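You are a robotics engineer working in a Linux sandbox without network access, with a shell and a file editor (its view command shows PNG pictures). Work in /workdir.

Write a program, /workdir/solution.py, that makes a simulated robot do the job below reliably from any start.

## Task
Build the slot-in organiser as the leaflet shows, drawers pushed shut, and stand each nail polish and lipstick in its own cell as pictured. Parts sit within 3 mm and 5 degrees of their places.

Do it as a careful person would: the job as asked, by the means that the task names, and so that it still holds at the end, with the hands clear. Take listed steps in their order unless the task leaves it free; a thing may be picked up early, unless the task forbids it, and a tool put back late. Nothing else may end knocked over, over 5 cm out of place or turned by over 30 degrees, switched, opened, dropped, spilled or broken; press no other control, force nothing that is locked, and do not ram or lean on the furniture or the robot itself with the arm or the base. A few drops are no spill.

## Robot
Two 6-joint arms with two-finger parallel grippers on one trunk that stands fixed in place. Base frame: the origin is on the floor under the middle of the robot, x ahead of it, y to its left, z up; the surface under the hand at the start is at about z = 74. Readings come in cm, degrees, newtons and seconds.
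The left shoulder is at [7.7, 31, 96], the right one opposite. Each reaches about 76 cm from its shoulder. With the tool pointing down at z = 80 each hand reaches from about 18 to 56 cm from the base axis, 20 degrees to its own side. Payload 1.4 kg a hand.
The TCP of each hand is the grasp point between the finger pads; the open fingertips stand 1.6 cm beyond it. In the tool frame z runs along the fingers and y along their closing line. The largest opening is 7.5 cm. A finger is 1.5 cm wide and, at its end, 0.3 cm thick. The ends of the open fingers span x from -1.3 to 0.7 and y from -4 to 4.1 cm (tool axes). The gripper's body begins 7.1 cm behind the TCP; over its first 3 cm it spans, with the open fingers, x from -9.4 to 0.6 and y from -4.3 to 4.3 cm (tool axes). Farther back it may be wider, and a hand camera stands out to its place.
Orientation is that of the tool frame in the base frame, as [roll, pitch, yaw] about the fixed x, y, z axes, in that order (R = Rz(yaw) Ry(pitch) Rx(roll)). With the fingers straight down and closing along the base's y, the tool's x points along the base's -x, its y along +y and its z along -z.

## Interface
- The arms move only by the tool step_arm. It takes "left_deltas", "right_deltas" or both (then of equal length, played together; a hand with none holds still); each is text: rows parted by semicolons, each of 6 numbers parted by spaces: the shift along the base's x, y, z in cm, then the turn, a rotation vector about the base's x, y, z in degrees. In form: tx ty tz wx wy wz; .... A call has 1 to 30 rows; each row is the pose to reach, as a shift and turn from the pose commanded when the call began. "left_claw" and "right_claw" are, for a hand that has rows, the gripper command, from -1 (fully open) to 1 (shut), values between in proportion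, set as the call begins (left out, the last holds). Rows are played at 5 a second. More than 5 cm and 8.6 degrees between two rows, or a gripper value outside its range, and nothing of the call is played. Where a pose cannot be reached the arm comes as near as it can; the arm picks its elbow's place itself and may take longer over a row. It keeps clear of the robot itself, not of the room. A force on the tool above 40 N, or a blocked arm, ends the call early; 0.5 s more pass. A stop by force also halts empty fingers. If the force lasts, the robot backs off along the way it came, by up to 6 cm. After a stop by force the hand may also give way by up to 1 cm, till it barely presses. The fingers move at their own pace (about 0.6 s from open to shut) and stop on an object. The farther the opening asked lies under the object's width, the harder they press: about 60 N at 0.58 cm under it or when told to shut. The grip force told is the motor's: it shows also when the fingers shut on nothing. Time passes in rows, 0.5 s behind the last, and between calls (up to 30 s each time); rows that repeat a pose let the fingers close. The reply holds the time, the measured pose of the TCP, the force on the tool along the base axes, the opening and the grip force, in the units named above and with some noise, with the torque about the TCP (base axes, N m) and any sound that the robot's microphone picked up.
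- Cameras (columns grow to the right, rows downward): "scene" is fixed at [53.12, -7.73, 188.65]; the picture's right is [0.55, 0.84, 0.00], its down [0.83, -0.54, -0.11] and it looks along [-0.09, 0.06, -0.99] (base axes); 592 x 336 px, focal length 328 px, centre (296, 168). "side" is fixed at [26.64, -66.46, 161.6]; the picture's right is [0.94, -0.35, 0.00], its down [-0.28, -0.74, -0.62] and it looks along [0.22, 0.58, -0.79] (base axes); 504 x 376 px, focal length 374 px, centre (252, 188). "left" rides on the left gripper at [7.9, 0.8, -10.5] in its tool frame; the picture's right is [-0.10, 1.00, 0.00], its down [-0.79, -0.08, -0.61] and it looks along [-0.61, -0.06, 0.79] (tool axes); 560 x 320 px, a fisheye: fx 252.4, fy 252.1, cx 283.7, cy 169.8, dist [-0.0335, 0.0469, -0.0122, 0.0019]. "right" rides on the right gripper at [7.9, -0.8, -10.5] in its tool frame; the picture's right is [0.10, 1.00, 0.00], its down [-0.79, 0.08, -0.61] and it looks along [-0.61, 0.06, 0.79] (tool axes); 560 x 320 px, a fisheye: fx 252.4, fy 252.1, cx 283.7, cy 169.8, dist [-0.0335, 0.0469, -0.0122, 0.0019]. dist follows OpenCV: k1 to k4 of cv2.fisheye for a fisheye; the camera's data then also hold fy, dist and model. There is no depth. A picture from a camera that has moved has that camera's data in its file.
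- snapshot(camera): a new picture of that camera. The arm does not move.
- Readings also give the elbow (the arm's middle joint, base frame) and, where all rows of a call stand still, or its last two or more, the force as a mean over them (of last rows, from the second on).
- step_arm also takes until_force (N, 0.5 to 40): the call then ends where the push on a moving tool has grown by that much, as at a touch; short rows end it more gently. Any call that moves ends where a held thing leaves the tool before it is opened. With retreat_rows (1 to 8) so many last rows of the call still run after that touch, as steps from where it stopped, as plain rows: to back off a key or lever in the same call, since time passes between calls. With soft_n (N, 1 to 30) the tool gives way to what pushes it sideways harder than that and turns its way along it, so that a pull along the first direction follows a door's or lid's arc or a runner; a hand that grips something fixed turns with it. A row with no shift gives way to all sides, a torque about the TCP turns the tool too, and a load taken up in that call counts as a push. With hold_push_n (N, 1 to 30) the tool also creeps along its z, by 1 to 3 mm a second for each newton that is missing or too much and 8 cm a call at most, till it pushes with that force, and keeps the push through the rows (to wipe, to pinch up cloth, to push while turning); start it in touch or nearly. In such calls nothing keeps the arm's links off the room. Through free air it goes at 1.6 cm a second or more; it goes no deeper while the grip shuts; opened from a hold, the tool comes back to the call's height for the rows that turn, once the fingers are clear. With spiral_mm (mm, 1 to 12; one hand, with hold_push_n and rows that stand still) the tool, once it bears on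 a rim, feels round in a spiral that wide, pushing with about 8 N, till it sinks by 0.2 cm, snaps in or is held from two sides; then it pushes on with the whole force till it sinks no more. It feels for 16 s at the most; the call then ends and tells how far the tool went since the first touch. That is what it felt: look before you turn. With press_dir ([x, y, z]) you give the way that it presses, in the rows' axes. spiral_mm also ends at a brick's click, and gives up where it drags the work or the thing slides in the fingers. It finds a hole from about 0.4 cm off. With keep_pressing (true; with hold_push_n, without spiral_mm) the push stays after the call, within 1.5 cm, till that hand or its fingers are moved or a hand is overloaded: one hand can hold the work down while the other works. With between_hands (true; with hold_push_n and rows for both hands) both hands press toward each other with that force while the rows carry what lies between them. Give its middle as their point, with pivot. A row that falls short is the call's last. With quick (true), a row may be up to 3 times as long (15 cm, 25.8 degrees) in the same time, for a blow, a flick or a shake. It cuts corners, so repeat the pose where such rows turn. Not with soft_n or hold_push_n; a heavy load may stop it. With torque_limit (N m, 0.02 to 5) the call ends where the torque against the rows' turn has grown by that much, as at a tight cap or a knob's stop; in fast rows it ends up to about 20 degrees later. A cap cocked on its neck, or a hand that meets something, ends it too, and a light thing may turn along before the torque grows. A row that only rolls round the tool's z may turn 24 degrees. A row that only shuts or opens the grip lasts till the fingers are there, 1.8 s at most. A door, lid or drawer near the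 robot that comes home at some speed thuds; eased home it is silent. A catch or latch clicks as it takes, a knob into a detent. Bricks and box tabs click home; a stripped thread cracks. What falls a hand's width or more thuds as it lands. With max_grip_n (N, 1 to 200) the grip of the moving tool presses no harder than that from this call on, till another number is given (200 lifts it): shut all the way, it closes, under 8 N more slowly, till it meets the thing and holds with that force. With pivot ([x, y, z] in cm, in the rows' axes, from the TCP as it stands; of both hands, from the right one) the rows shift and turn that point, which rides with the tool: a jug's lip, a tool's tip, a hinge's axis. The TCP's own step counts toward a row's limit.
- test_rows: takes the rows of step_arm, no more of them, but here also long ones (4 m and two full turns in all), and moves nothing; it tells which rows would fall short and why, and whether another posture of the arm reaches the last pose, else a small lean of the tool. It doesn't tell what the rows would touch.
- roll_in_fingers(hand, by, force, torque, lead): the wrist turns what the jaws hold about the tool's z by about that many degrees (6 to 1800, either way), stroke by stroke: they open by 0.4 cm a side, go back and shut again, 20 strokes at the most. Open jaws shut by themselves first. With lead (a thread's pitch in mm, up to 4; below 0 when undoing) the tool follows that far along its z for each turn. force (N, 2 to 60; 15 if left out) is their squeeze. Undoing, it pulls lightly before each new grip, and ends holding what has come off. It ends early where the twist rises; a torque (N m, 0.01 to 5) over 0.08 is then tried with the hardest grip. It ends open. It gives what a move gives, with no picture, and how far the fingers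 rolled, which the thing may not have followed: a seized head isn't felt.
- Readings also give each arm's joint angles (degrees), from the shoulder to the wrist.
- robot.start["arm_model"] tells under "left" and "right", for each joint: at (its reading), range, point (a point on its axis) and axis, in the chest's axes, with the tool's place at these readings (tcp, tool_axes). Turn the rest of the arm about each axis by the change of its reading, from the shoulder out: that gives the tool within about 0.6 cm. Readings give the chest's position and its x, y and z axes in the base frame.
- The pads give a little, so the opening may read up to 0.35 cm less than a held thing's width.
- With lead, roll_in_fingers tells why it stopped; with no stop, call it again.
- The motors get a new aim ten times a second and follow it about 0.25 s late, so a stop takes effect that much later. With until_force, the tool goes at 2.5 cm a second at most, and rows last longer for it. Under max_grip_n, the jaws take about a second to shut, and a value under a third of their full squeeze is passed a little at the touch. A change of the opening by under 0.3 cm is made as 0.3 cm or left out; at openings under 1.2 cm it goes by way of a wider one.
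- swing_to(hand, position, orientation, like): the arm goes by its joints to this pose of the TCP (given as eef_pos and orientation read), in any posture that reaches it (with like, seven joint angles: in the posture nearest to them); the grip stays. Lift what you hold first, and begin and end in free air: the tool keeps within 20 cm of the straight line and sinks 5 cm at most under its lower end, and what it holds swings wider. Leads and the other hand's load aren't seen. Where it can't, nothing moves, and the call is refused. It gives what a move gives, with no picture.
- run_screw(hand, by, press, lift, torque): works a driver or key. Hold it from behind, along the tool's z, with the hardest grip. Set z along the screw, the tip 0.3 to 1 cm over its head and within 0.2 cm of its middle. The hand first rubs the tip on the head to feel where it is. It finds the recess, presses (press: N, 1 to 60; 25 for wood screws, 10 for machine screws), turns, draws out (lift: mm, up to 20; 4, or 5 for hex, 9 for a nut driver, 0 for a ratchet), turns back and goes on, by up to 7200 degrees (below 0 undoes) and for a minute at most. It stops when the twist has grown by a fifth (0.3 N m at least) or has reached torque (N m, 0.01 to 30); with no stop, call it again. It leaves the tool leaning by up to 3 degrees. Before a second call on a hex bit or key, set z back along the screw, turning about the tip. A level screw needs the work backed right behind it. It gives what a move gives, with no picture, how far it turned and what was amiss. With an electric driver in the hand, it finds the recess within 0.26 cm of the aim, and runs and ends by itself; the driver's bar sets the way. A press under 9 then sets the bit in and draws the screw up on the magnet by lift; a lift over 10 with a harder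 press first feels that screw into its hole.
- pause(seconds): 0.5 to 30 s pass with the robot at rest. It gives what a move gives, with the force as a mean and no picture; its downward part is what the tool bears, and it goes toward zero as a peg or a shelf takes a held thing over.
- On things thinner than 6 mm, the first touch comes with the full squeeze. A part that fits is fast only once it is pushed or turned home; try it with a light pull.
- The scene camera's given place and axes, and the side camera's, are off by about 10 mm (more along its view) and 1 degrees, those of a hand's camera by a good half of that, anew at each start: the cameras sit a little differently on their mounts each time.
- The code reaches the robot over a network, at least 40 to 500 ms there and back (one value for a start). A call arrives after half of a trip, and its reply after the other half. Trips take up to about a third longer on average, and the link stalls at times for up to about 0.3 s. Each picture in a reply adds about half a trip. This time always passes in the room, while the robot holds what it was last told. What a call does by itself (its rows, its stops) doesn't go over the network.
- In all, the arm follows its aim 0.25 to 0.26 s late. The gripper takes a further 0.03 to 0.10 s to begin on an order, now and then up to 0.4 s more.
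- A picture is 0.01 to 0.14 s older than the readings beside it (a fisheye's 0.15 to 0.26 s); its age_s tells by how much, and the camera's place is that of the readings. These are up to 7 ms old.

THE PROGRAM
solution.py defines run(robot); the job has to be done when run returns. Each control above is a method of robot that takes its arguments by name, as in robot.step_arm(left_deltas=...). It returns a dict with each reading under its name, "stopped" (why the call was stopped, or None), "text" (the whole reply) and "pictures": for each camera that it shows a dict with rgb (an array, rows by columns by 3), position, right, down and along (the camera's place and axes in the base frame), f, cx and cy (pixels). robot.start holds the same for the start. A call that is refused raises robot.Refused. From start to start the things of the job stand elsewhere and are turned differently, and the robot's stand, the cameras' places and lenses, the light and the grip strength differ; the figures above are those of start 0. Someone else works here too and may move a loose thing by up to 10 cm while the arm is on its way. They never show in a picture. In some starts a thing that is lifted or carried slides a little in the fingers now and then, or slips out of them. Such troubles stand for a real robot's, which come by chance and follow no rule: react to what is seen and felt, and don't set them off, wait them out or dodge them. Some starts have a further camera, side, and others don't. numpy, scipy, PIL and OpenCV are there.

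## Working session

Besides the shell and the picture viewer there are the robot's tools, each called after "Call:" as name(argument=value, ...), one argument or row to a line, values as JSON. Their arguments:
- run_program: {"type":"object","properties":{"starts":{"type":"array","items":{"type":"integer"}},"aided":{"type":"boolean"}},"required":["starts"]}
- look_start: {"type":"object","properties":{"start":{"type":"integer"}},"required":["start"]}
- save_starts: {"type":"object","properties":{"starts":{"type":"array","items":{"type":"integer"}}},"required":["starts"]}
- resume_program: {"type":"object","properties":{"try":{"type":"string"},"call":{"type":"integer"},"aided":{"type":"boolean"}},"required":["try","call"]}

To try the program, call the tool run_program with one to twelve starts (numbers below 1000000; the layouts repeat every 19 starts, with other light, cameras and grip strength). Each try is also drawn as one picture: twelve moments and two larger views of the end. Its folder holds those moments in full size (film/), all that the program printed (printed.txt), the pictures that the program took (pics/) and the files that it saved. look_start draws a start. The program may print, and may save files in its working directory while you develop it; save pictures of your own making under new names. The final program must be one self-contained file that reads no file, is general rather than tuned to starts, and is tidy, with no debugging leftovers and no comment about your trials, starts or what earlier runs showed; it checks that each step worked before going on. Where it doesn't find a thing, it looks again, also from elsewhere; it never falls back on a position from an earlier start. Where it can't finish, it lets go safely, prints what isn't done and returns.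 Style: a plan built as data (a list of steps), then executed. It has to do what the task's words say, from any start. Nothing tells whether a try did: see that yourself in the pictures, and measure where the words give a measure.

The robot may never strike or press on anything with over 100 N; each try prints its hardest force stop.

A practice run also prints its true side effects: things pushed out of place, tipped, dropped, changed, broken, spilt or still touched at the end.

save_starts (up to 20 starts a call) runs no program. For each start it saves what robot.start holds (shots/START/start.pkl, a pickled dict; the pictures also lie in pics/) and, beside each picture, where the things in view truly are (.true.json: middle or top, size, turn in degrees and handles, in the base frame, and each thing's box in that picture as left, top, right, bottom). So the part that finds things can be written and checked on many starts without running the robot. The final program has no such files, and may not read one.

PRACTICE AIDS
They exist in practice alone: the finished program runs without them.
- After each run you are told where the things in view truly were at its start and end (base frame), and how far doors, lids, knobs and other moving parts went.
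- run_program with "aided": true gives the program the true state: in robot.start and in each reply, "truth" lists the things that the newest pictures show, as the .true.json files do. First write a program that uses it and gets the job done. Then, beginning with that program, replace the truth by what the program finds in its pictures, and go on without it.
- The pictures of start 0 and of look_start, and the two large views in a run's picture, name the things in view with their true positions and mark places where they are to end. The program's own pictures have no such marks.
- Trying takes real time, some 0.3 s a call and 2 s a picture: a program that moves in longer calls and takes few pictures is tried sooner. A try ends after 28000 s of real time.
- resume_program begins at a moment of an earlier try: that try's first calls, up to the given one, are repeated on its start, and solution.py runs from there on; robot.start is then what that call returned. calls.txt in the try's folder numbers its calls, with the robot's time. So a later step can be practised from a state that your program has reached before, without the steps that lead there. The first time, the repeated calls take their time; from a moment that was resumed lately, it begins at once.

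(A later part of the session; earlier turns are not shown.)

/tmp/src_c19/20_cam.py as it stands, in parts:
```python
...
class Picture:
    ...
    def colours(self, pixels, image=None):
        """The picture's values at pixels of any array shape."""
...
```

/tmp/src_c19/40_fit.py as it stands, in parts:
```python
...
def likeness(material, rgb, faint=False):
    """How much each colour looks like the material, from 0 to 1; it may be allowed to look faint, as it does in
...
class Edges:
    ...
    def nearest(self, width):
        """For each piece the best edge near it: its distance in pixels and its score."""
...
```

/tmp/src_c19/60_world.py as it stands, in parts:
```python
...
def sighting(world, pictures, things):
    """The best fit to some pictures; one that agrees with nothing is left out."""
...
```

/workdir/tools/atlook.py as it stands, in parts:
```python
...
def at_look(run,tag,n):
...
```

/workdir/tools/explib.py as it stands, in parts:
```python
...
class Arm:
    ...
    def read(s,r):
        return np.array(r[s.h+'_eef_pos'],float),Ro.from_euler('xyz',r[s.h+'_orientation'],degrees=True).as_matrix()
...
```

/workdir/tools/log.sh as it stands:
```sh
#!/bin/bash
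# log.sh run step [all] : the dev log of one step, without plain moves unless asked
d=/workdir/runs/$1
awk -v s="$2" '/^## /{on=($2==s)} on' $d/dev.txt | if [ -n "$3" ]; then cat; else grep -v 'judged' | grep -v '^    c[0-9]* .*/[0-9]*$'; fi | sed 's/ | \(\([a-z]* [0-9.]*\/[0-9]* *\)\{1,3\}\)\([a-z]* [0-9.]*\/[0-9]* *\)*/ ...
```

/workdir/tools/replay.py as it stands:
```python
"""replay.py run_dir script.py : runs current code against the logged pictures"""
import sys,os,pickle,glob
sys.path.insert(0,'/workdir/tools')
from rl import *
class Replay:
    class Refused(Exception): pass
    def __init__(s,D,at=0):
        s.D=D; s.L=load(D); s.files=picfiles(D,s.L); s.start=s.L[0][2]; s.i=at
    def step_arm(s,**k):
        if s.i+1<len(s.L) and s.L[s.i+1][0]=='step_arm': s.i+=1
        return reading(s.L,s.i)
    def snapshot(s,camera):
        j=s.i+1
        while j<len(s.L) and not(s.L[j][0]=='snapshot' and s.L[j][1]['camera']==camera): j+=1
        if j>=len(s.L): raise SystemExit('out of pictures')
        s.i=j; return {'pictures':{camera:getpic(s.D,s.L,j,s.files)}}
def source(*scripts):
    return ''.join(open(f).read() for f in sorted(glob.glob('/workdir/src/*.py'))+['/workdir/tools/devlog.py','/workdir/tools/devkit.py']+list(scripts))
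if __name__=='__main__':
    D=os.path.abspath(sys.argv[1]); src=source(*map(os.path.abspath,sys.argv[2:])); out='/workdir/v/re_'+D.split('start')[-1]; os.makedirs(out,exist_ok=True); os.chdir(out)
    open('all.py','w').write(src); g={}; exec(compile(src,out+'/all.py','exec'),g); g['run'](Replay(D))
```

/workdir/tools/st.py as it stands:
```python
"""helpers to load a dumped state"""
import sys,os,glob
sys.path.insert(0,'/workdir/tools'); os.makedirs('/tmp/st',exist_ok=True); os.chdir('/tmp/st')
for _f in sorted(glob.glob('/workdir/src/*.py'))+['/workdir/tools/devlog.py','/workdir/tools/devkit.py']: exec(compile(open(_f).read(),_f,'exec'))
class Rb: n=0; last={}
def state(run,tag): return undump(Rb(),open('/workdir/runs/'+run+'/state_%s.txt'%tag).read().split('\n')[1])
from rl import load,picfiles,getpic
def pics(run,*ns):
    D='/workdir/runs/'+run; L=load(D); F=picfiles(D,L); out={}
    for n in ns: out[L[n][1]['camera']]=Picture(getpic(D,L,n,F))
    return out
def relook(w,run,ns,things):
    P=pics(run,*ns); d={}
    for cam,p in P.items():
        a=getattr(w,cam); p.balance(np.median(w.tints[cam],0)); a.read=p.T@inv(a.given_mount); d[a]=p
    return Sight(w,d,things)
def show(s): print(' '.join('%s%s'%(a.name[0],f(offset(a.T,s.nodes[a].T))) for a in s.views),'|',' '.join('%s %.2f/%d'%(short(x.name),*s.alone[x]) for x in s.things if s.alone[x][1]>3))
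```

View /workdir/runs/049_start110/L0018.jpg

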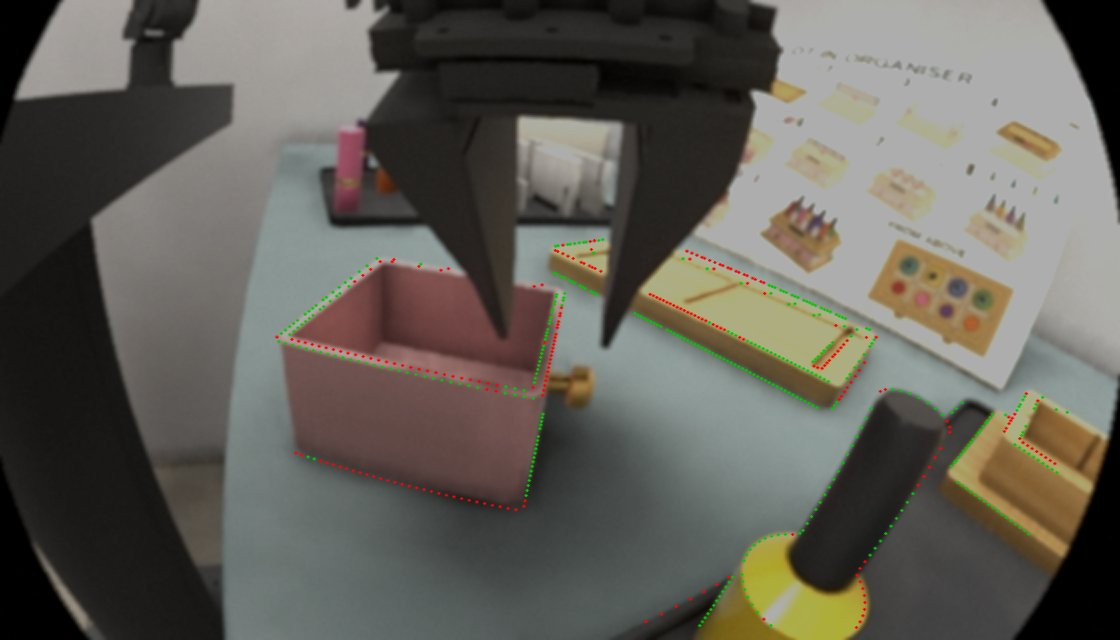

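```bash
cd /workdir && cat src/40_fit.py; sed -n '/^class Sight/,$p' src/60_world.py
```

```text
# ----------------------------------------------------------------------------------------------
# Fitting shapes to the edges in pictures
# ----------------------------------------------------------------------------------------------


# Hue, its leeway and the least saturation of each paint.
PAINTS = {"red": (359, 7, 0.52), "orange": (21, 7, 0.56), "yellow": (51, 9, 0.5), "green": (106, 18, 0.33),
          "teal": (177, 14, 0.36), "blue": (226, 8, 0.4), "purple": (285, 18, 0.27), "pink": (343, 7, 0.3)}


def likeness(material, rgb, faint=False):
    """How much each colour looks like the material, from 0 to 1; it may be allowed to look faint, as it does in
    glare and in shade."""
    r, g, b = rgb[..., 0], rgb[..., 1], rgb[..., 2]
    top, low = rgb.max(-1) + 1, rgb.min(-1) + 1
    if material == "wood":
        return ramp((r - b) / top, 0.17, 0.3) * ramp((g - b) / (np.abs(r - b) + 1), 0.25, 0.38) * ramp(r + 40 * faint, 40, 70)
    if material == "white":
        return ramp(low / top + 0.08 * faint, 0.66, 0.8) * ramp(top + 40 * faint, 65, 105) * ramp(r / (g + 1), 0.93, 0.97)
    if material == "rose":
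        return ramp((r - g) / top, 0.06, 0.14) * ramp((g - b) / (np.abs(r - b) + 1), 0.45, 0.3) * ramp(r, 60, 90)
    if material == "table":
        green = ramp((g - r) / top, 0.02, 0.05) * ramp(np.abs(g - b) / top, 0.09, 0.05)
        return green * ramp(low / top, 0.7, 0.8) * ramp(top, 65, 85) * ramp(top, 225, 200)
    if material == "dark":
        return ramp(top, 125, 85) * ramp(top - low, 45, 25)
    hue, leeway, saturation = PAINTS[material]
    off = np.abs(wrap(np.degrees(np.arctan2(math.sqrt(3) * (g - b), 2 * r - g - b)) - hue))
    if faint:
        return ramp(1 - low / top, 0.1, 0.2) * ramp(off, 3 * leeway, 2 * leeway)
    return ramp(1 - low / top, saturation - 0.14, saturation) * ramp(off, 1.8 * leeway, leeway) * ramp(top, 25, 45)


# The colour mix that is higher on a part than beside it.
CONTRAST = {"wood": (1, 0.15, -1), "rose": (1, -0.6, 0), "dark": (-0.4, -0.4, -0.4)}


class Node:
    """A pose that a fit may change."""

    def __init__(self, T):
        self.T = np.array(T, float)


class Body:
    """A shape or a picture that rides on a node."""

    def __init__(self, what, node, at=None, shaded=False):
        self.what, self.node, self.at, self.shaded = what, node, np.eye(4) if at is None else at, shaded

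    @property
    def T(self):
        return self.node.T @ self.at


class Edges:
    """The visible edge pieces of one body in one view, and how well the picture fits beside each."""

    FINE, BLOOM = 0.5, 0.5

    def __init__(self, view, body, screens):
        self.view, self.body, self.slop = view, body, 0.7 * isinstance(body.what, Round)
        picture, to_camera = view.what, inv(view.T) @ body.T
        p, t, out, inward, kind = body.what.outline(inv(to_camera)[:3, 3])
        P = apply(to_camera, p)
        pixels = picture.project(P)
        keep = picture.inside(pixels, 5) & (P[:, 2] > 1)
        world = apply(body.T, p + 0.02 * out)
        for screen in screens:
            if keep.any():
                back = inv(screen.T)
                keep[keep] = ~screen.what.hides(apply(back, view.T[:3, 3]), apply(back, world[keep]))
        p, t, inward, kind, P, pixels = (a[keep] for a in (p, t, inward, kind, P, pixels))
        slope = np.stack([(picture.project(P + d) - pixels) / 1e-3 for d in 1e-3 * np.eye(3)], -1)
        run = np.einsum("nij,nj->ni", slope, t @ to_camera[:3, :3].T)
        normal = unit(run[:, ::-1] * (1, -1))
        normal *= np.where(np.einsum("ni,nij,nj->n", normal, slope, inward @ to_camera[:3, :3].T) > 0, -1, 1)[:, None]
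        weight = np.minimum(1, np.linalg.norm(run, axis=1) / 16) * self._clear(p, t, pixels, normal)
        keep = np.diff(np.floor(np.cumsum(np.minimum(1, 2 * weight))), prepend=0) > 0
        self.p, self.kind, self.pixels, self.normal = p[keep], kind[keep, None], pixels[keep], normal[keep]
        self.weight = np.maximum(weight[keep], 0.5)
        self.slope = np.einsum("ni,nij->nj", self.normal, slope[keep])

    @staticmethod
    def _clear(p, t, pixels, normal):
        """Low for pieces that another edge runs close beside."""
        clear = np.ones(len(p))
        if len(p) > 1:
            i, j = cKDTree(pixels).query_pairs(5.0, output_type="ndarray").T
            gap = np.abs(((pixels[j] - pixels[i]) * normal[i]).sum(1))
            other = np.linalg.norm(np.cross(p[j] - p[i], t[i]), axis=1) > 0.15
            beside = other & (np.abs((normal[i] * normal[j]).sum(1)) > 0.9)
            for k in (i, j):
                np.minimum.at(clear, k[beside], 0.15 + 0.85 * ramp(gap[beside], 2.0, 3.5))
        return clear

    def search(self, radius):
        """Scores every place along each piece's normal. A face in glare looks wider than it is."""
        picture, material = self.view.what, self.body.what.material
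        self.places = np.arange(-radius - 3, radius + 3.01, self.FINE)
        line = self.pixels[:, None] + self.places[:, None] * self.normal[:, None]
        side = 1.3 * self.normal[:, None, ::-1] * (1, -1)
        colours = sum(picture.colours(line + k * side) for k in (-1, 0, 1)) / 3
        change = ndimage.gaussian_filter1d(colours, 0.6 / self.FINE, axis=1, order=1, mode="nearest") / self.FINE
        self.strength = np.linalg.norm(change, axis=-1) / math.sqrt(3)
        self.bloom = self.BLOOM * np.roll(ramp(colours.min(-1) / picture.glare, 0.95, 0.995), round(2 / self.FINE), axis=1)
        own = likeness(material, colours, faint=self.body.shaded)
        if material in PAINTS:
            own = np.maximum(own, 0.5 * likeness(material, colours, faint=True))
            own = np.where(self.kind == CAP, likeness("dark", colours), own)
        glossy = (self.kind == CAP) | (self.kind == BRIGHT) & (material == "rose")
        if glossy.any():
            own = np.maximum(own, glossy * likeness("white", colours))
        beyond = np.roll(own, -round(2.5 / self.FINE), axis=1) * (material == "dark")
        own = np.roll(own, round(2 / self.FINE), axis=1) * (1 - beyond)
        outer = 0.2 - (change @ CONTRAST[material]) / (self.strength + 1) if material in CONTRAST else 1
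        falls = np.where(self.kind == BRIGHT, -change.mean(-1) / (self.strength + 1), outer)
        if self.body.shaded:
            falls = np.where((self.kind == BRIGHT) & (material == "wood"), falls, outer)
        gate = (0.1 + 0.9 * own) * (0.05 + 0.95 * ramp(falls, 0.0, 0.3)) * picture.inside(line)
        crest = self.strength / (ndimage.maximum_filter1d(self.strength, round(3 / self.FINE) + 1, axis=1) + 1e-6)
        self.score = gate * crest**4 * self.strength**2 / (self.strength**2 + (8 if self.body.shaded else 20))

    def nearest(self, width):
        """For each piece the best edge near it: its distance in pixels and its score."""
        s = self.strength
        peak = (s[:, 1:-1] >= s[:, :-2]) & (s[:, 1:-1] > s[:, 2:])
        nearness = 1 / (1 + (self.places[1:-1] / (width + self.slop)) ** 2)
        k = np.argmax(peak * self.score[:, 1:-1] * nearness, axis=1) + 1
        rows = np.arange(len(k))
        a, b, c = s[rows, k - 1], s[rows, k], s[rows, k + 1]
        between = np.clip(0.5 * (a - c) / np.minimum(a - 2 * b + c, -1e-6), -1, 1)
        return self.places[k] + between * self.FINE - self.bloom[rows, k], self.score[rows, k] * peak[rows, k - 1]

    def telling(self):
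        """The weights of the pieces, but for those of a white part that glare on both sides hides."""
        picture = self.view.what
        darkest = np.minimum(*(picture.colours(self.pixels + far * self.normal).min(-1) for far in (-2, 2)))
        return self.weight * ((darkest < 0.92 * picture.glare) | (self.body.what.material != "white"))

    def jacobian(self, slots):
        """How far each piece moves along its normal for steps of the free nodes."""
        J = np.zeros((len(self.p), 6 * len(slots)))
        world, pull = apply(self.body.T, self.p), self.slope @ self.view.T[:3, :3].T
        for node, sign in ((self.body.node, 1), (self.view.node, -1)):
            if node in slots:
                local, along = apply(inv(node.T), world), pull @ node.T[:3, :3]
                J[:, slots[node]] += sign * np.c_[along, np.cross(local, along) * RAD]
        return J


class Fit:
    """Finds the poses of free nodes from the edges of bodies in views and from ties between nodes."""

    def __init__(self):
        self.slots, self.ties, self.sights, self.edges = {}, [], [], []
        self.random = np.random.default_rng(0)

    def tie(self, node, to, at, spread, pivot=None):
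        """Frees a node: it lies near `at` on the node `to` (None for the room). The spread is six deviations or
        a covariance, in the node's axes moved by `pivot`."""
        self.slots.setdefault(node, slice(6 * len(self.slots), 6 * len(self.slots) + 6))
        root = np.diag(spread) if np.ndim(spread) == 1 else np.linalg.cholesky(spread)
        self.ties.append((node, to, at, np.linalg.inv(root), np.eye(4) if pivot is None else pivot))

    def see(self, view, bodies, screens=()):
        hiding = [b for b in list(bodies) + list(screens) if hasattr(b.what, "hides")]
        self.sights += [(view, body, hiding) for body in bodies]

    def _prior(self):
        A, r = np.zeros((6 * len(self.ties), 6 * len(self.slots))), np.zeros(6 * len(self.ties))
        for index, (node, to, at, stiffness, pivot) in enumerate(self.ties):
            rows, home = slice(6 * index, 6 * index + 6), (at if to is None else to.T @ at) @ pivot
            r[rows] = -stiffness @ offset(home, node.T @ pivot)
            A[rows, self.slots[node]] = stiffness @ adjoint(inv(pivot))
            if to in self.slots:
                A[rows, self.slots[to]] -= stiffness @ adjoint(inv(home) @ to.T)
        return A.T @ A, A.T @ r

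    def _move(self, x):
        for node, slot in self.slots.items():
            node.T = node.T @ step(x[slot])

    def _look(self, radius):
        self.edges = [e for e in (Edges(*sight) for sight in self.sights) if len(e.p)]
        for e in self.edges:
            e.search(radius)
        return bool(self.edges)

    def sweep(self, radius=24, tries=1200):
        """Tries many poses within the ties and moves to the one that lays most pieces on edges."""
        if not self._look(radius):
            return self
        H, g = self._prior()
        J = np.vstack([e.jacobian(self.slots) for e in self.edges])
        score = np.vstack([e.score * e.weight[:, None] for e in self.edges])
        some = np.linspace(0, len(J) - 1, min(len(J), 220)).astype(int)
        J, score = J[some], score[some] * 100 / len(some)
        root, home = np.linalg.cholesky(np.linalg.inv(H)), np.linalg.solve(H, g)
        reach, axes = np.linalg.svd(J @ root, full_matrices=False)[1:]
        root = root @ axes[reach > 0.3 * math.sqrt(len(J))].T
        if not root.shape[1]:
            return self
        moves, rest = J @ root / Edges.FINE, J @ home / Edges.FINE + (score.shape[1] - 1) / 2
        rows = np.arange(len(J))
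        crowd = self.random.normal(size=(2 * tries, root.shape[1]))
        crowd[0] = np.linalg.lstsq(J @ root, -J @ home, rcond=None)[0]
        shape = np.linalg.cholesky(np.linalg.inv(moves.T @ moves * Edges.FINE**2 / len(J) + np.eye(root.shape[1]) * 4))
        for blur in (4.0, 3.0, 2.2, 1.6, 1.2, 0.9, 0.7):
            bell = np.exp(-0.5 * (np.arange(-24, 25) * Edges.FINE / blur) ** 2)
            wide = ndimage.grey_dilation(np.log(score + 1e-3), structure=np.log(bell + 1e-9)[None], mode="nearest")
            wide = np.exp(wide)
            wide[:, [0, -1]] = 0
            at = np.clip(np.rint(crowd @ moves.T + rest).astype(int), 0, wide.shape[1] - 1)
            merit = wide[rows, at].sum(1) - 0.4 * (crowd**2).sum(1)
            best = crowd[np.argsort(-merit)[:tries // 30]]
            jitter = self.random.normal(size=(tries, root.shape[1])) @ shape.T
            crowd = np.vstack([best, np.repeat(best, 30, 0) + jitter * blur * self.random.uniform(0.1, 0.7, (tries, 1))])
        self._move(home + root @ best[0])
        return self

    def refine(self, widths=(2.0, 1.2, 0.8, 0.6)):
        """Draws the pieces onto the edges next to them."""
        for width in widths:
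            H, g = self._prior()
            self.covariance = np.linalg.inv(H)
            if not self._look(max(3, round(2.5 * width))):
                break
            J = np.vstack([e.jacobian(self.slots) for e in self.edges])
            d, score = np.hstack([e.nearest(width) for e in self.edges])
            weight, x = score * np.concatenate([e.weight for e in self.edges]), np.zeros(len(g))
            reach = width + np.concatenate([np.full(len(e.p), e.slop) for e in self.edges])
            for _ in range(6):
                w = weight / (1 + ((d - J @ x) / reach) ** 2) ** 2
                self.covariance = np.linalg.inv(H + J.T @ (J * w[:, None]))
                x = self.covariance @ (g + J.T @ (w * d))
            self._move(x)
        return self

    def support(self, body=None, view=None):
        """The share of a body's visible pieces that lie on an edge, and their number."""
        hits = count = 0.0
        for e in self.edges:
            if body in (None, e.body) and view in (None, e.view):
                (d, score), weight = e.nearest(0.8), e.telling()
                hits += (weight * ramp(score, 0.1, 0.4) * ramp(np.abs(d) - e.slop, 1.4, 0.7)).sum()
                count += weight.sum()
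        return hits / max(count, 1e-6), count

    def doubt(self, node):
        """The covariance that is left in a node's pose, in its own axes."""
        return self.covariance[self.slots[node], self.slots[node]]


class Sight:
    """Pictures of the hands' cameras taken at one moment, and what they tell about hands and things. With `wider`
    over 1, the hands and what they hold are sought farther from where they are taken to be."""

    def __init__(self, world, pictures, things, wider=1.0):
        self.world, self.wider = world, wider
        self.things = [thing for thing in things if thing.at is not None]
        self.nodes = {each: Node(each.T) for each in world.arms + world.known()}
        self.views = {arm: Body(picture, self.nodes[arm], arm.mount) for arm, picture in pictures.items()}
        self.bodies = {thing: Body(thing.shape, self.nodes[thing], shaded=world.shaded(thing)) for thing in world.known()}
        near = [thing for thing in world.known() if thing not in self.things
                and any(np.linalg.norm(thing.centre - other.centre) < 22 for other in self.things)]
        self.screens = [self.bodies[thing] for thing in near]
        self.screens += [Body(Gripper(arm.opening), self.nodes[arm]) for arm in world.arms]
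        self.last, self.alone, self.shown, self.strays = None, {}, {}, []

    def _see(self, fit, arms, things, bodies=None):
        rest = [self.bodies[thing] for thing in self.things if thing not in things]
        for arm in arms:
            fit.see(self.views[arm], bodies or [self.bodies[thing] for thing in things], rest + self.screens)
        return fit

    def _sweep(self, fit, mover, radius, tries):
        """Sweeps for a hand or a thing, and takes along what rides on it."""
        before = self.nodes[mover].T
        for reach in (radius, 20)[:1 + (radius > 45)]:
            fit.sweep(round(reach), tries)
        for thing in self.bodies:
            if thing.rides_on(mover):
                self.nodes[thing].T = self.nodes[mover].T @ inv(before) @ self.nodes[thing].T

    def _spread(self, thing):
        if thing in self.strays:
            return FALLEN if thing.upset else ROUGH * (1.2, 1.2, 1, 1, 1, 1.5)
        widest = np.minimum(4 * thing.spread, IN_HAND * self.wider / 1.5)
        return np.maximum(thing.spread, widest) if thing.held and self.wider > 1 else thing.spread

    def _tie(self, fit, thing):
        fit.tie(self.nodes[thing], self.nodes.get(thing.on), thing.at, self._spread(thing), thing.pivot)

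    def _sweep_hand(self, arm):
        standing = [thing for thing in self.things if not thing.held]
        loose = min([thing.spread[:2].max() for thing in standing if thing.on is None], default=0.0)
        spread = arm.spread(self.wider) + rotated(np.diag([loose, loose, 0, 0, 0, loose * 2]) ** 2, arm.read[:3, :3].T)
        size, fit = math.sqrt(np.diag(spread) @ [1, 1, 1, 0.1, 0.1, 0.1] / 3), Fit()
        fit.tie(self.nodes[arm], None, arm.T, spread)
        self._see(fit, [arm], standing)
        if arm.holds in self.things:
            held = Body(arm.holds.shape, self.nodes[arm], inv(self.nodes[arm].T) @ self.nodes[arm.holds].T)
            self._see(fit, [other for other in self.views if other is not arm], [arm.holds], [held])
        if size > 0.1:
            self._sweep(fit, arm, min(70, 8 + 30 * size), 1200 if self.wider == 1 else 3600)

    def _sweep_thing(self, thing, arms):
        spread, fit = self._spread(thing), Fit()
        size = spread[:3].max() + 0.1 * spread[3:].max()
        if size > 0.35:
            self._tie(fit, thing)
            self._sweep(self._see(fit, arms, [thing]), thing, min(40, 6 + 20 * size), 600)

    def fit(self):
        """Sweeps for each hand, then for each uncertain thing, and refines all together. A loose thing that does not
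        show among others that do is sought farther off."""
        for arm in sorted(self.views, key=lambda each: each.holds is not None):
            if arm.holds in self.things and len(self.views) > 1:
                self._sweep_thing(arm.holds, [arm])
            self._sweep_hand(arm)
        for thing in self.things:
            if thing.held or len(self.things) > 1:
                self._sweep_thing(thing, self.views)
        self.settle()
        if any(self.sure(thing, 30) for thing in self.things if not thing.held):
            self.strays = [thing for thing in self.things
                           if thing.on is None and self.shown[thing][0] < 0.5 and self.shown[thing][1] > 20]
        for thing in self.strays:
            self._sweep_thing(thing, self.views)
        return self.settle() if self.strays else self

    def settle(self):
        self.last = fit = Fit()
        for arm in self.views:
            fit.tie(self.nodes[arm], None, arm.T, arm.spread(self.wider))
        for thing in self.things:
            self._tie(fit, thing)
        self._see(fit, self.views, self.things).refine()
        self.alone = {thing: fit.support(self.bodies[thing]) for thing in self.things}
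        for thing in self.things:
            shares, pieces = np.array([self.alone[each] for each in self.things if each is thing or each.rides_on(thing)]).T
            self.shown[thing] = (shares @ pieces / max(pieces.sum(), 1e-6), pieces.sum())
        return self

    def borne_out(self):
        """How well the worst of the pictures, and what the hands hold, agree with the fit."""
        shares = [self.last.support(view=view) for view in self.views.values()]
        shares += [np.add(self.shown[thing], (0.25 * isinstance(thing.shape, Round), 0))
                   for thing in self.things if thing.held]
        return min([share for share, pieces in shares if pieces > 15], default=0.0)

    def merit(self):
        """By how many pieces the fit is borne out rather than not."""
        share, pieces = self.last.support()
        return (share - 0.45) * pieces

    def sure(self, thing, pieces=15):
        """Whether a thing, with what it carries, showed where it was fitted."""
        least = (0.42 if isinstance(thing.shape, Round) else 0.58) + 0.1 * (thing in self.strays)
        return (np.array([self.shown[thing], self.alone[thing]]) > [(least, pieces), (0.7, 40)]).all(1).any()

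    def placed(self, arm):
        """Whether the pictures tell where a hand is: by what it sees, or by what it is seen to hold."""
        shares = [self.last.support(self.bodies[thing], self.views[arm]) for thing in self.things if not thing.held]
        shares += [self.last.support(self.bodies[arm.holds], view) for other, view in self.views.items()
                   if arm.holds in self.things and other is not arm and self.placed(other)]
        return self.last.support(view=self.views[arm])[0] > 0.45 and any(s > 0.62 and n > 15 for s, n in shares)

    def adopt(self):
        """Takes over the hands and the things that were well seen."""
        for arm in filter(self.placed, self.views):
            arm.learn(self.nodes[arm].T, self.last.doubt(self.nodes[arm]))
        for thing in filter(self.sure, self.things):
            node = self.nodes[thing]
            thing.at = node.T if thing.on is None else inv(self.nodes[thing.on].T) @ node.T
            if thing.on is None:
                to_pivot = adjoint(inv(thing.pivot))
                left = np.sqrt(np.diag(to_pivot @ self.last.doubt(node) @ to_pivot.T))
                thing.spread = np.minimum(self._spread(thing), np.maximum(left, [0.1, 0.1, 0.03, 0.1, 0.1, 0.4]))
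            elif thing.held and len(self.views) > 1:
                thing.spread = np.minimum(thing.spread, IN_HAND / 2.5)
        return self


def sighting(world, pictures, things):
    """The best fit to some pictures; one that agrees with nothing is left out."""
    sight = Sight(world, pictures, things).fit()
    for wider, search in ((1.0, Sight.settle), (2.5, Sight.fit)):
        if sight.borne_out() < 0.68:
            other = search(Sight(world, pictures, things, wider))
            sight = other if other.last.support()[0] > sight.last.support()[0] + 0.04 else sight
    good = {arm: picture for arm, picture in pictures.items() if arm.holds or sight.placed(arm)}
    return sighting(world, good, things) if 0 < len(good) < len(pictures) else sight
```

```bash
cd /workdir && cat tools/atlook.py; cat src/20_cam.py; sed -n '/def picture/,/^class Sight/p' src/60_world.py | head -75
```

```text
"""at_look(run, tag, n): replays a step from its state up to look n; gives world, pictures, things"""
exec(open('/workdir/tools/st.py').read())
from replay import Replay
import re
class Stop(BaseException): pass
class Rp(Replay):
    n=property(lambda s:s.i+s.off); last=property(lambda s:s.L[s.i][2])
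def at_look(run,tag,n):
    global sighting
    R=Rp('/workdir/runs/'+run); first=int(re.search(r'^ +[Lc](\d+) ',open(R.D+'/dev.txt').read(),re.M)[1]); R.off=first-1 if first>8 else 0
    c,s=open(R.D+'/state_%s.txt'%tag).read().split('\n'); R.i=int(c)-R.off; w=undump(R,s); s0=sighting; got=[]
    def hook(world,pictures,things):
        if R.n>=n: got.extend([world,pictures,things]); raise Stop
        return s0(world,pictures,things)
    sighting=hook; st=PLAN[int(tag.strip('f').split('_')[0])]
    try: st.action(w,*map(w.things.get,st.things))
    except Stop: pass
    finally: sighting=s0
    print('stopped at',R.n); return got
# ----------------------------------------------------------------------------------------------
# Pictures
# ----------------------------------------------------------------------------------------------


class Picture:
    """One picture with its lens and the camera's place as the robot gives it."""

    def __init__(self, data):
        axes = np.column_stack([data["right"], data["down"], data["along"]])
        self.T = pose(data["position"], Rotation.from_matrix(axes).as_matrix())
        self.f = np.array([data["f"], data.get("fy", data["f"])], float)
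        self.centre = np.array([data["cx"], data["cy"]], float) - 0.5
        self.fisheye = data.get("model") == "fisheye"
        self.dist = np.array(data["dist"], float) if data.get("dist") is not None else None
        self.rgb = np.asarray(data["rgb"])[:, :, :3].astype(np.float32)
        self.size, self.glare = np.array(self.rgb.shape[1::-1]), 250.0

    def balance(self, tint):
        """Takes out a colour cast, and keeps glare white."""
        self.glare /= tint.max()
        self.rgb = np.minimum(self.rgb / tint, self.glare)

    def _bent(self, angle):
        a, k = angle * angle, self.dist
        return angle * (1 + a * (k[0] + a * (k[1] + a * (k[2] + a * k[3]))))

    def project(self, P):
        """Pixels of points given in the camera's axes."""
        if self.fisheye:
            r = np.hypot(P[..., 0], P[..., 1]) + 1e-9
            scale = self._bent(np.minimum(np.arctan2(r, P[..., 2]), 1.6)) / r
        else:
            scale = 1 / np.maximum(P[..., 2], 1e-3)
        return P[..., :2] * scale[..., None] * self.f + self.centre

    def rays(self, pixels):
        """Unit directions of pixels, in the camera's axes."""
        m = (np.asarray(pixels, float) - self.centre) / self.f
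        if not self.fisheye:
            return unit(np.concatenate([m, np.ones(m.shape[:-1] + (1,))], -1))
        r = np.linalg.norm(m, axis=-1, keepdims=True) + 1e-9
        angles = np.linspace(0, 1.6, 400)
        angle = np.interp(r, self._bent(angles), angles)
        return np.concatenate([m / r * np.sin(angle), np.cos(angle)], -1)

    def inside(self, pixels, border=3):
        ok = ((pixels > border) & (pixels < self.size - 1 - border)).all(-1)
        if self.fisheye:
            ok &= np.linalg.norm(pixels - self.centre, axis=-1) < 0.485 * self.size[0] - border
        return ok

    def colours(self, pixels, image=None):
        """The picture's values at pixels of any array shape."""
        image = self.rgb if image is None else image
        spots = np.asarray(pixels, np.float32).reshape(-1, 2)
        count = len(spots)
        spots = np.pad(spots, ((0, 1024 - count % 1024), (0, 0))).reshape(-1, 1024, 2)
        values = cv2.remap(image, spots, None, cv2.INTER_LINEAR, borderMode=cv2.BORDER_REPLICATE)
        return values.reshape((-1,) + image.shape[2:])[:count].reshape(np.shape(pixels)[:-1] + image.shape[2:])


    def picture(self, camera, balance=False):
        picture = Picture(self.robot.snapshot(camera=camera)["pictures"][camera])
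        if balance:
            self.tints.setdefault(camera, []).extend(table_tint(picture))
        if self.tints.get(camera):
            picture.balance(np.median(self.tints[camera], 0))
        return picture

    def calibrate(self, arm, pictures):
        """Finds where a hand's camera sits, from the outline of its fingers at given openings."""
        node, tool, fit = Node(arm.given_mount), Node(np.eye(4)), Fit()
        fit.tie(node, None, arm.given_mount, [0.55, 0.55, 0.55, 0.45, 0.45, 0.45])
        for picture, opening in pictures:
            fit.see(Body(picture, node), [Body(Fingers(opening), tool)])
        fit.sweep(40).sweep(10).refine()
        arm.mount = node.T
        return fit.support()[0] > 0.8

    def gaps(self, balls, but=()):
        """For each ball the distance (up to 5) to the table, the walls, the trunk and what no hand holds."""
        least = np.min([balls[:, 2] - balls[:, 3] - TABLE, trunk_gaps(balls, balls[:, 3]) + 0.5]
                       + [arm.wall_gaps(balls, balls[:, 3]) for arm in self.arms], 0)
        return self.gaps_to_things(balls, but, least)

    def gaps_to_things(self, balls, but=(), least=5.0):
        least = np.minimum(least, np.full(len(balls), 5.0))
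        for thing in self.known() + self.fixtures:
            if thing not in but and not thing.held:
                T = thing.T
                close = gaps_to_boxes(balls, T, thing.shape.hull[None]) < least
                least[close] = np.minimum(least[close], gaps_to_boxes(balls[close], T, thing.shape.boxes))
        return least

    def implausible(self, thing, T):
        """How far a thing at a pose would sink into others, float over them or lie beyond the table's edge."""
        gap = self.gaps(moved(T, thing.balls), [thing] + self.fixtures).min()
        return ramp(-gap, 0.3, 1.5) + ramp(gap, 0.8, 4.0) + ramp(self.on_table(apply(T, thing.middle)), 0, -3)

    def room(self, poses, balls, but=()):
        """The least gap that balls riding on each of many poses leave to what stands about."""
        points = np.swapaxes(poses[:, :3, :3] @ balls[:, :3].T, 1, 2) + poses[:, None, :3, 3]
        every = np.c_[points.reshape(-1, 3), np.tile(balls[:, 3], len(poses))]
        return self.gaps(every, but).reshape(len(poses), len(balls)).min(1)

    def look(self, arms, things):
        """Takes a picture with each of these hands and fits the hands and these things to them."""
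        return sighting(self, {arm: self.hand_picture(arm) for arm in arms}, things)

    def hand_picture(self, arm, balance=False):
        picture = self.picture(arm.name, balance)
        arm.read = picture.T @ inv(arm.given_mount)
        return picture


class Sight:
```

```bash
cd /workdir && cat > /tmp/e1.py <<'E'
exec(open('/workdir/tools/atlook.py').read())
w,P,things=at_look('049_start110','2',18)
s=sighting(w,P,things); show(s)
d=w['second drawer']
for e in s.last.edges:
    if e.body is s.bodies[d]:
        dist,score=e.nearest(0.8); k0=len(e.places)//2
        pic=e.view.what
        for i in range(0,len(e.p),7):
            a,b=pic.colours(e.pixels[i]-2.5*e.normal[i]),pic.colours(e.pixels[i]+2.5*e.normal[i])
            print(np.round(e.p[i],1),e.kind[i],'d %.1f sc %.2f w %.1f str %.1f'%(dist[i],score[i],e.weight[i],e.strength[i,k0-2:k0+3].max()),a.round(),b.round(),'own %.2f'%likeness('rose',a))
E
python3 /tmp/e1.py
```

```text
stopped at 18
r[0.06 -0.11 0.03 -0.0 -0.2 0.1] | secdra 0.49/132 tra 0.29/8 yelpol 0.91/79 bas 0.62/121 dec 0.73/42
[-3.9 -3.3  0. ] [0] d -1.2 sc 0.01 w 0.7 str 1.2 [50. 46. 43.] [48. 51. 49.] own 0.00
[-2.1 -3.3  0. ] [0] d 0.2 sc 0.92 w 0.6 str 15.7 [96. 74. 71.] [36. 35. 33.] own 1.00
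[-0.4 -3.3  0. ] [0] d 0.4 sc 0.95 w 0.5 str 19.0 [112.  85.  81.] [36. 35. 32.] own 1.00
[-3.9 -3.3  4.4] [1] d 2.1 sc 0.92 w 0.6 str 12.7 [140. 107. 103.] [75. 66. 61.] own 1.00
[-2.1 -3.3  4.4] [1] d -0.5 sc 0.05 w 0.5 str 14.0 [97. 75. 71.] [132. 135. 130.] own 1.00
[-0.4 -3.3  4.4] [1] d -0.1 sc 0.05 w 0.5 str 15.6 [113.  90.  86.] [145. 154. 151.] own 1.00
[ 2.1 -3.3  4.4] [1] d 0.4 sc 0.03 w 0.5 str 5.6 [171. 137. 133.] [149. 158. 155.] own 1.00
[-3.1 -3.   4.4] [1] d -0.2 sc 0.26 w 0.6 str 2.7 [113.  85.  80.] [110.  78.  75.] own 1.00
[-1.4 -3.   4.4] [1] d 0.7 sc 0.74 w 0.5 str 7.5 [105.  83.  79.] [86. 54. 52.] own 1.00
[ 0.6 -3.   4.4] [1] d 0.7 sc 0.88 w 0.5 str 12.0 [126. 104. 100.] [88. 57. 55.] own 1.00
[ 3.1 -3.   4.4] [1] d 0.6 sc 0.98 w 0.5 str 29.6 [174. 166. 160.] [96. 64. 61.] own 0.00
[-2.3  4.6  4.4] [1] d 0.7 sc 0.97 w 0.5 str 26.3 [170. 167. 163.] [129.  81.  78.] own 0.00
[0.6 4.6 4.4] [1] d 1.0 sc 0.98 w 0.5 str 28.8 [163. 164. 160.] [125.  82.  78.] own 0.00
[-3.4  4.9  4.4] [1] d 0.2 sc 0.81 w 0.5 str 9.3 [174. 154. 150.] [137. 147. 145.] own 0.65
[-1.4  4.9  4.4] [1] d 0.2 sc 0.83 w 0.5 str 9.9 [174. 158. 154.] [140. 150. 148.] own 0.37
[2.1 4.9 4.4] [1] d -0.0 sc 0.80 w 0.5 str 9.1 [173. 158. 155.] [142. 154. 151.] own 0.31
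[-4.1 -2.1  0. ] [0] d -2.0 sc 0.29 w 1.0 str 5.2 [60. 47. 45.] [43. 44. 43.] own 0.00
[-4.1 -0.3  0. ] [0] d -3.5 sc 0.27 w 1.0 str 2.8 [62. 49. 47.] [54. 56. 54.] own 0.06
[-4.1  1.4  0. ] [0] d -4.7 sc 0.02 w 0.9 str 3.9 [67. 56. 54.] [70. 74. 73.] own 0.24
[-4.1  3.2  0. ] [0] d -4.5 sc 0.02 w 0.8 str 4.1 [70. 58. 57.] [75. 80. 78.] own 0.34
[-4.1 -3.1  4.4] [1] d -0.1 sc 0.82 w 1.0 str 9.6 [139. 105. 102.] [116.  85.  81.] own 1.00
[-4.1 -1.3  4.4] [1] d 0.1 sc 0.71 w 0.8 str 7.0 [136. 101.  98.] [113.  83.  80.] own 1.00
[-4.1  0.4  4.4] [1] d -0.5 sc 0.76 w 0.7 str 8.0 [146. 110. 106.] [112.  83.  80.] own 1.00
[-4.1  2.2  4.4] [1] d -0.1 sc 0.96 w 0.6 str 22.5 [174. 154. 150.] [113.  84.  81.] own 0.69
[-4.1  3.9  4.4] [1] d 0.1 sc 0.96 w 0.5 str 21.7 [174. 144. 141.] [117.  86.  83.] own 1.00
[-3.8 -2.1  4.4] [1] d -2.4 sc 0.30 w 0.8 str 4.0 [113.  84.  81.] [123.  87.  84.] own 1.00
[-3.8 -0.3  4.4] [1] d 1.4 sc 0.02 w 0.7 str 3.0 [136. 104. 101.] [153. 114. 109.] own 1.00
[-3.8  1.4  4.4] [1] d 1.1 sc 0.94 w 0.7 str 17.2 [162. 126. 122.] [129.  93.  88.] own 1.00
[-3.8  3.1  4.4] [1] d 1.4 sc 0.97 w 0.6 str 24.9 [163. 134. 130.] [129.  82.  78.] own 1.00
[3.8 1.9 4.4] [1] d 1.0 sc 0.96 w 0.5 str 22.6 [153. 160. 157.] [132.  88.  85.] own 0.00
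```

```bash
cd /workdir && grep -h -o "secdra [0-9.]*/[0-9]*\|firdra [0-9.]*/[0-9]*" runs/049_start1*/dev.txt | awk '{split($2,a,"/"); if(a[2]>60) print int(a[1]*10)/10}' | sort | uniq -c | tr '\n' ' '; for s in 101 102 103 104 105 106 107 108 109 110 111 112; do echo -n "$s: "; grep -h -o "secdra [0-9.]*/[0-9]*\|firdra [0-9.]*/[0-9]*" runs/049_start$s/dev.txt | awk '{split($2,a,"/"); if(a[2]>80) print a[1]}' | sort | head -6 | tr '\n' ' '; echo; done; cat tools/replay.py | head -40
```

```text
      2 0.4      14 0.5      14 0.6      22 0.7      75 0.8     166 0.9      27 1 101: 0.67 0.69 0.70 0.83 0.85 0.86 
102: 0.86 0.88 0.89 0.89 0.89 0.96 
103: 0.90 0.90 0.92 0.94 0.94 0.95 
104: 0.85 0.86 0.88 0.89 0.89 0.91 
105: 0.78 0.82 0.84 0.90 0.92 0.92 
106: 0.80 0.80 0.81 0.81 0.87 0.89 
107: 0.83 0.86 0.89 0.89 0.89 0.89 
108: 0.67 0.68 0.73 0.76 0.78 0.78 
109: 0.79 0.88 0.88 0.88 0.91 0.92 
110: 0.49 0.49 0.50 0.50 0.51 0.51 
111: 0.74 0.85 0.89 0.89 0.89 0.90 
112: 0.86 0.88 0.91 0.92 0.95 0.95 
"""replay.py run_dir script.py : runs current code against the logged pictures"""
import sys,os,pickle,glob
sys.path.insert(0,'/workdir/tools')
from rl import *
class Replay:
    class Refused(Exception): pass
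    def __init__(s,D,at=0):
        s.D=D; s.L=load(D); s.files=picfiles(D,s.L); s.start=s.L[0][2]; s.i=at
    def step_arm(s,**k):
        if s.i+1<len(s.L) and s.L[s.i+1][0]=='step_arm': s.i+=1
        return reading(s.L,s.i)
    def snapshot(s,camera):
        j=s.i+1
        while j<len(s.L) and not(s.L[j][0]=='snapshot' and s.L[j][1]['camera']==camera): j+=1
        if j>=len(s.L): raise SystemExit('out of pictures')
        s.i=j; return {'pictures':{camera:getpic(s.D,s.L,j,s.files)}}
def source(*scripts):
    return ''.join(open(f).read() for f in sorted(glob.glob('/workdir/src/*.py'))+['/workdir/tools/devlog.py','/workdir/tools/devkit.py']+list(scripts))
if __name__=='__main__':
    D=os.path.abspath(sys.argv[1]); src=source(*map(os.path.abspath,sys.argv[2:])); out='/workdir/v/re_'+D.split('start')[-1]; os.makedirs(out,exist_ok=True); os.chdir(out)
    open('all.py','w').write(src); g={}; exec(compile(src,out+'/all.py','exec'),g); g['run'](Replay(D))
```

```bash
cd /workdir && bash tools/log.sh 049_start104 24 all | cut -c1-210 | head -50
```

```text
## 24 fit_in purple lipstick 0
    c791 t1432 l n30 at[21.0 42.6 103.1] off[0.09 0.06 0.02 -0.3 0.0 0.1] F[0 0 1] w3.39/0
    c792 t1433 l n1 at[21.0 42.6 103.1] off[0.09 0.06 0.02 -0.3 0.0 0.1] F[0 1 -0] w3.39/0
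    c793 t1437 r n16 at[20.7 -42.5 103.0] off[-0.23 0.05 -0.06 0.2 0.1 -0.2] F[-0 0 -1] w7.45/0
  find purple lipstick None
    c795 t1440 r n11 at[30.6 -52.2 95.0] off[-0.23 0.07 -0.29 0.3 -0.3 0.0] F[-0 1 -1] w7.45/0
  L796 0.0s r[0.30 0.48 -0.15 -1.0 0.4 -0.2] | tra 1.00/58
  find purple lipstick None
    c797 t1443 r n11 at[29.0 -35.5 95.9] off[-0.36 0.07 -0.02 0.2 -0.0 -0.3] F[0 -1 0] w7.45/0
  L798 0.0s r[0.01 0.22 -0.52 -0.6 0.2 -0.2] | tra 0.84/51
  find purple lipstick None
    c799 t1446 r n10 at[26.8 -23.1 94.9] off[-0.23 0.04 -0.17 0.0 -0.3 0.1] F[0 1 -1] w7.45/0
  L800 0.2s r[0.04 -0.31 -0.12 0.3 -0.0 -0.2] | tra 0.84/47 bas 0.80/67 dec 0.96/114 
  find purple lipstick None
    c801 t1449 r n12 at[28.2 -5.5 95.5] off[-0.12 0.09 0.01 -0.1 -0.2 -0.2] F[-1 -0 0] w7.45/0
  L802 0.2s r[0.19 -0.35 -0.42 0.2 1.0 -0.2] | bas 0.70/71 dec 0.85/156 rigdiv 0.90/21 
  find purple lipstick None
    c803 t1453 l n14 at[26.7 19.8 94.8] off[-0.02 -0.05 -0.02 0.1 0.1 0.1] F[1 0 0] w3.39/0
    c804 t1455 l n2 at[26.8 19.8 94.7] off[0.02 -0.03 -0.09 0.0 -0.0 0.1] F[0 -1 0] w7.39/0
  L805 0.2s l[0.10 -0.19 -0.13 0.2 -0.4 -0.4] | rac 0.86/51 bas 0.74/82 dec 0.88/73 
  find purple lipstick None
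    c806 t1458 l n14 at[27.6 36.5 94.8] off[-0.00 0.17 0.10 0.1 -0.5 0.0] F[0 0 0] w7.39/0
  L807 0.2s l[0.22 -0.37 -0.15 0.4 -0.3 -0.1] | rac 0.94/54 oralip 0.99/24 bas 0.82/51 
  find purple lipstick None
    c808 t1462 l n11 at[29.3 53.8 94.8] off[0.01 -0.02 0.01 -0.3 0.0 0.2] F[-0 -1 -1] w7.39/0
  L809 0.0s l[0.08 -0.40 0.32 0.8 0.3 -0.2] | rac 0.84/31 oralip 1.00/33
  find purple lipstick None
    c810 t1468 r n26 at[44.2 -57.6 93.8] off[-0.13 0.20 -0.11 0.1 0.1 0.0] F[0 1 -0] w7.45/0
  L811 0.0s r[0.38 0.09 0.49 -0.3 1.0 0.2] | tra 1.00/33
  find purple lipstick None
    c812 t1471 r n11 at[44.0 -41.9 93.8] off[-0.15 0.05 -0.20 -0.1 -0.2 -0.0] F[1 -1 1] w7.45/0
  L813 0.0s r[0.21 0.18 -0.05 -0.7 -0.5 -0.5] | tra 0.97/56
  find purple lipstick None
    c814 t1474 r n11 at[45.3 -25.4 94.0] off[-0.25 0.11 0.00 0.3 -0.1 -0.2] F[0 -2 0] w7.45/0
  L815 0.1s r[0.12 0.11 -0.01 -0.5 0.1 -0.5] | tra 1.00/63 bas 1.00/7
  find purple lipstick None
    c816 t1477 r n11 at[47.7 -8.5 94.0] off[-0.15 -0.04 -0.01 -0.1 0.3 -0.3] F[-1 1 0] w7.45/0
  L817 0.2s r[0.08 -0.12 -0.12 0.2 0.2 -0.2] | bas 0.78/6 dec 0.92/171 rigdiv 0.94/25 
  find purple lipstick None
    c818 t1482 l n18 at[46.6 23.1 94.3] off[-0.01 0.02 -0.04 -0.1 0.3 0.1] F[-2 0 0] w7.39/0
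  L819 0.2s l[0.01 -0.02 -0.05 0.2 -0.4 -0.1] | rac 0.90/50 bas 0.79/48 dec 0.95/179 
     judged 0.00 c [45.8 -8.6 76.8] tilt 77
     judged -0.60 c [44.4 -8.2 77.6] tilt 118
     judged 0.00 c [44.8 -9.9 75.9] tilt 85
     judged -0.54 c [44.7 -8.0 77.0] tilt 122
  find purple lipstick 0.00 [49.1 -7.2 76.0] yaw -106 tilt 77
    c820 t1486 l n10 at[46.6 36.3 94.1] off[-0.12 -0.08 -0.21 0.0 0.6 -0.1] F[-0 1 0] w7.39/0
  L821 0.1s l[0.02 -0.29 0.00 0.5 -0.3 0.1] | rac 0.74/50 oralip 1.00/31 bas 0.71/42 
  find purple lipstick None
    c822 t1490 l n14 at[48.6 51.1 93.6] off[0.13 -0.09 0.02 -0.2 -0.2 0.0] F[0 0 0] w7.39/0
```

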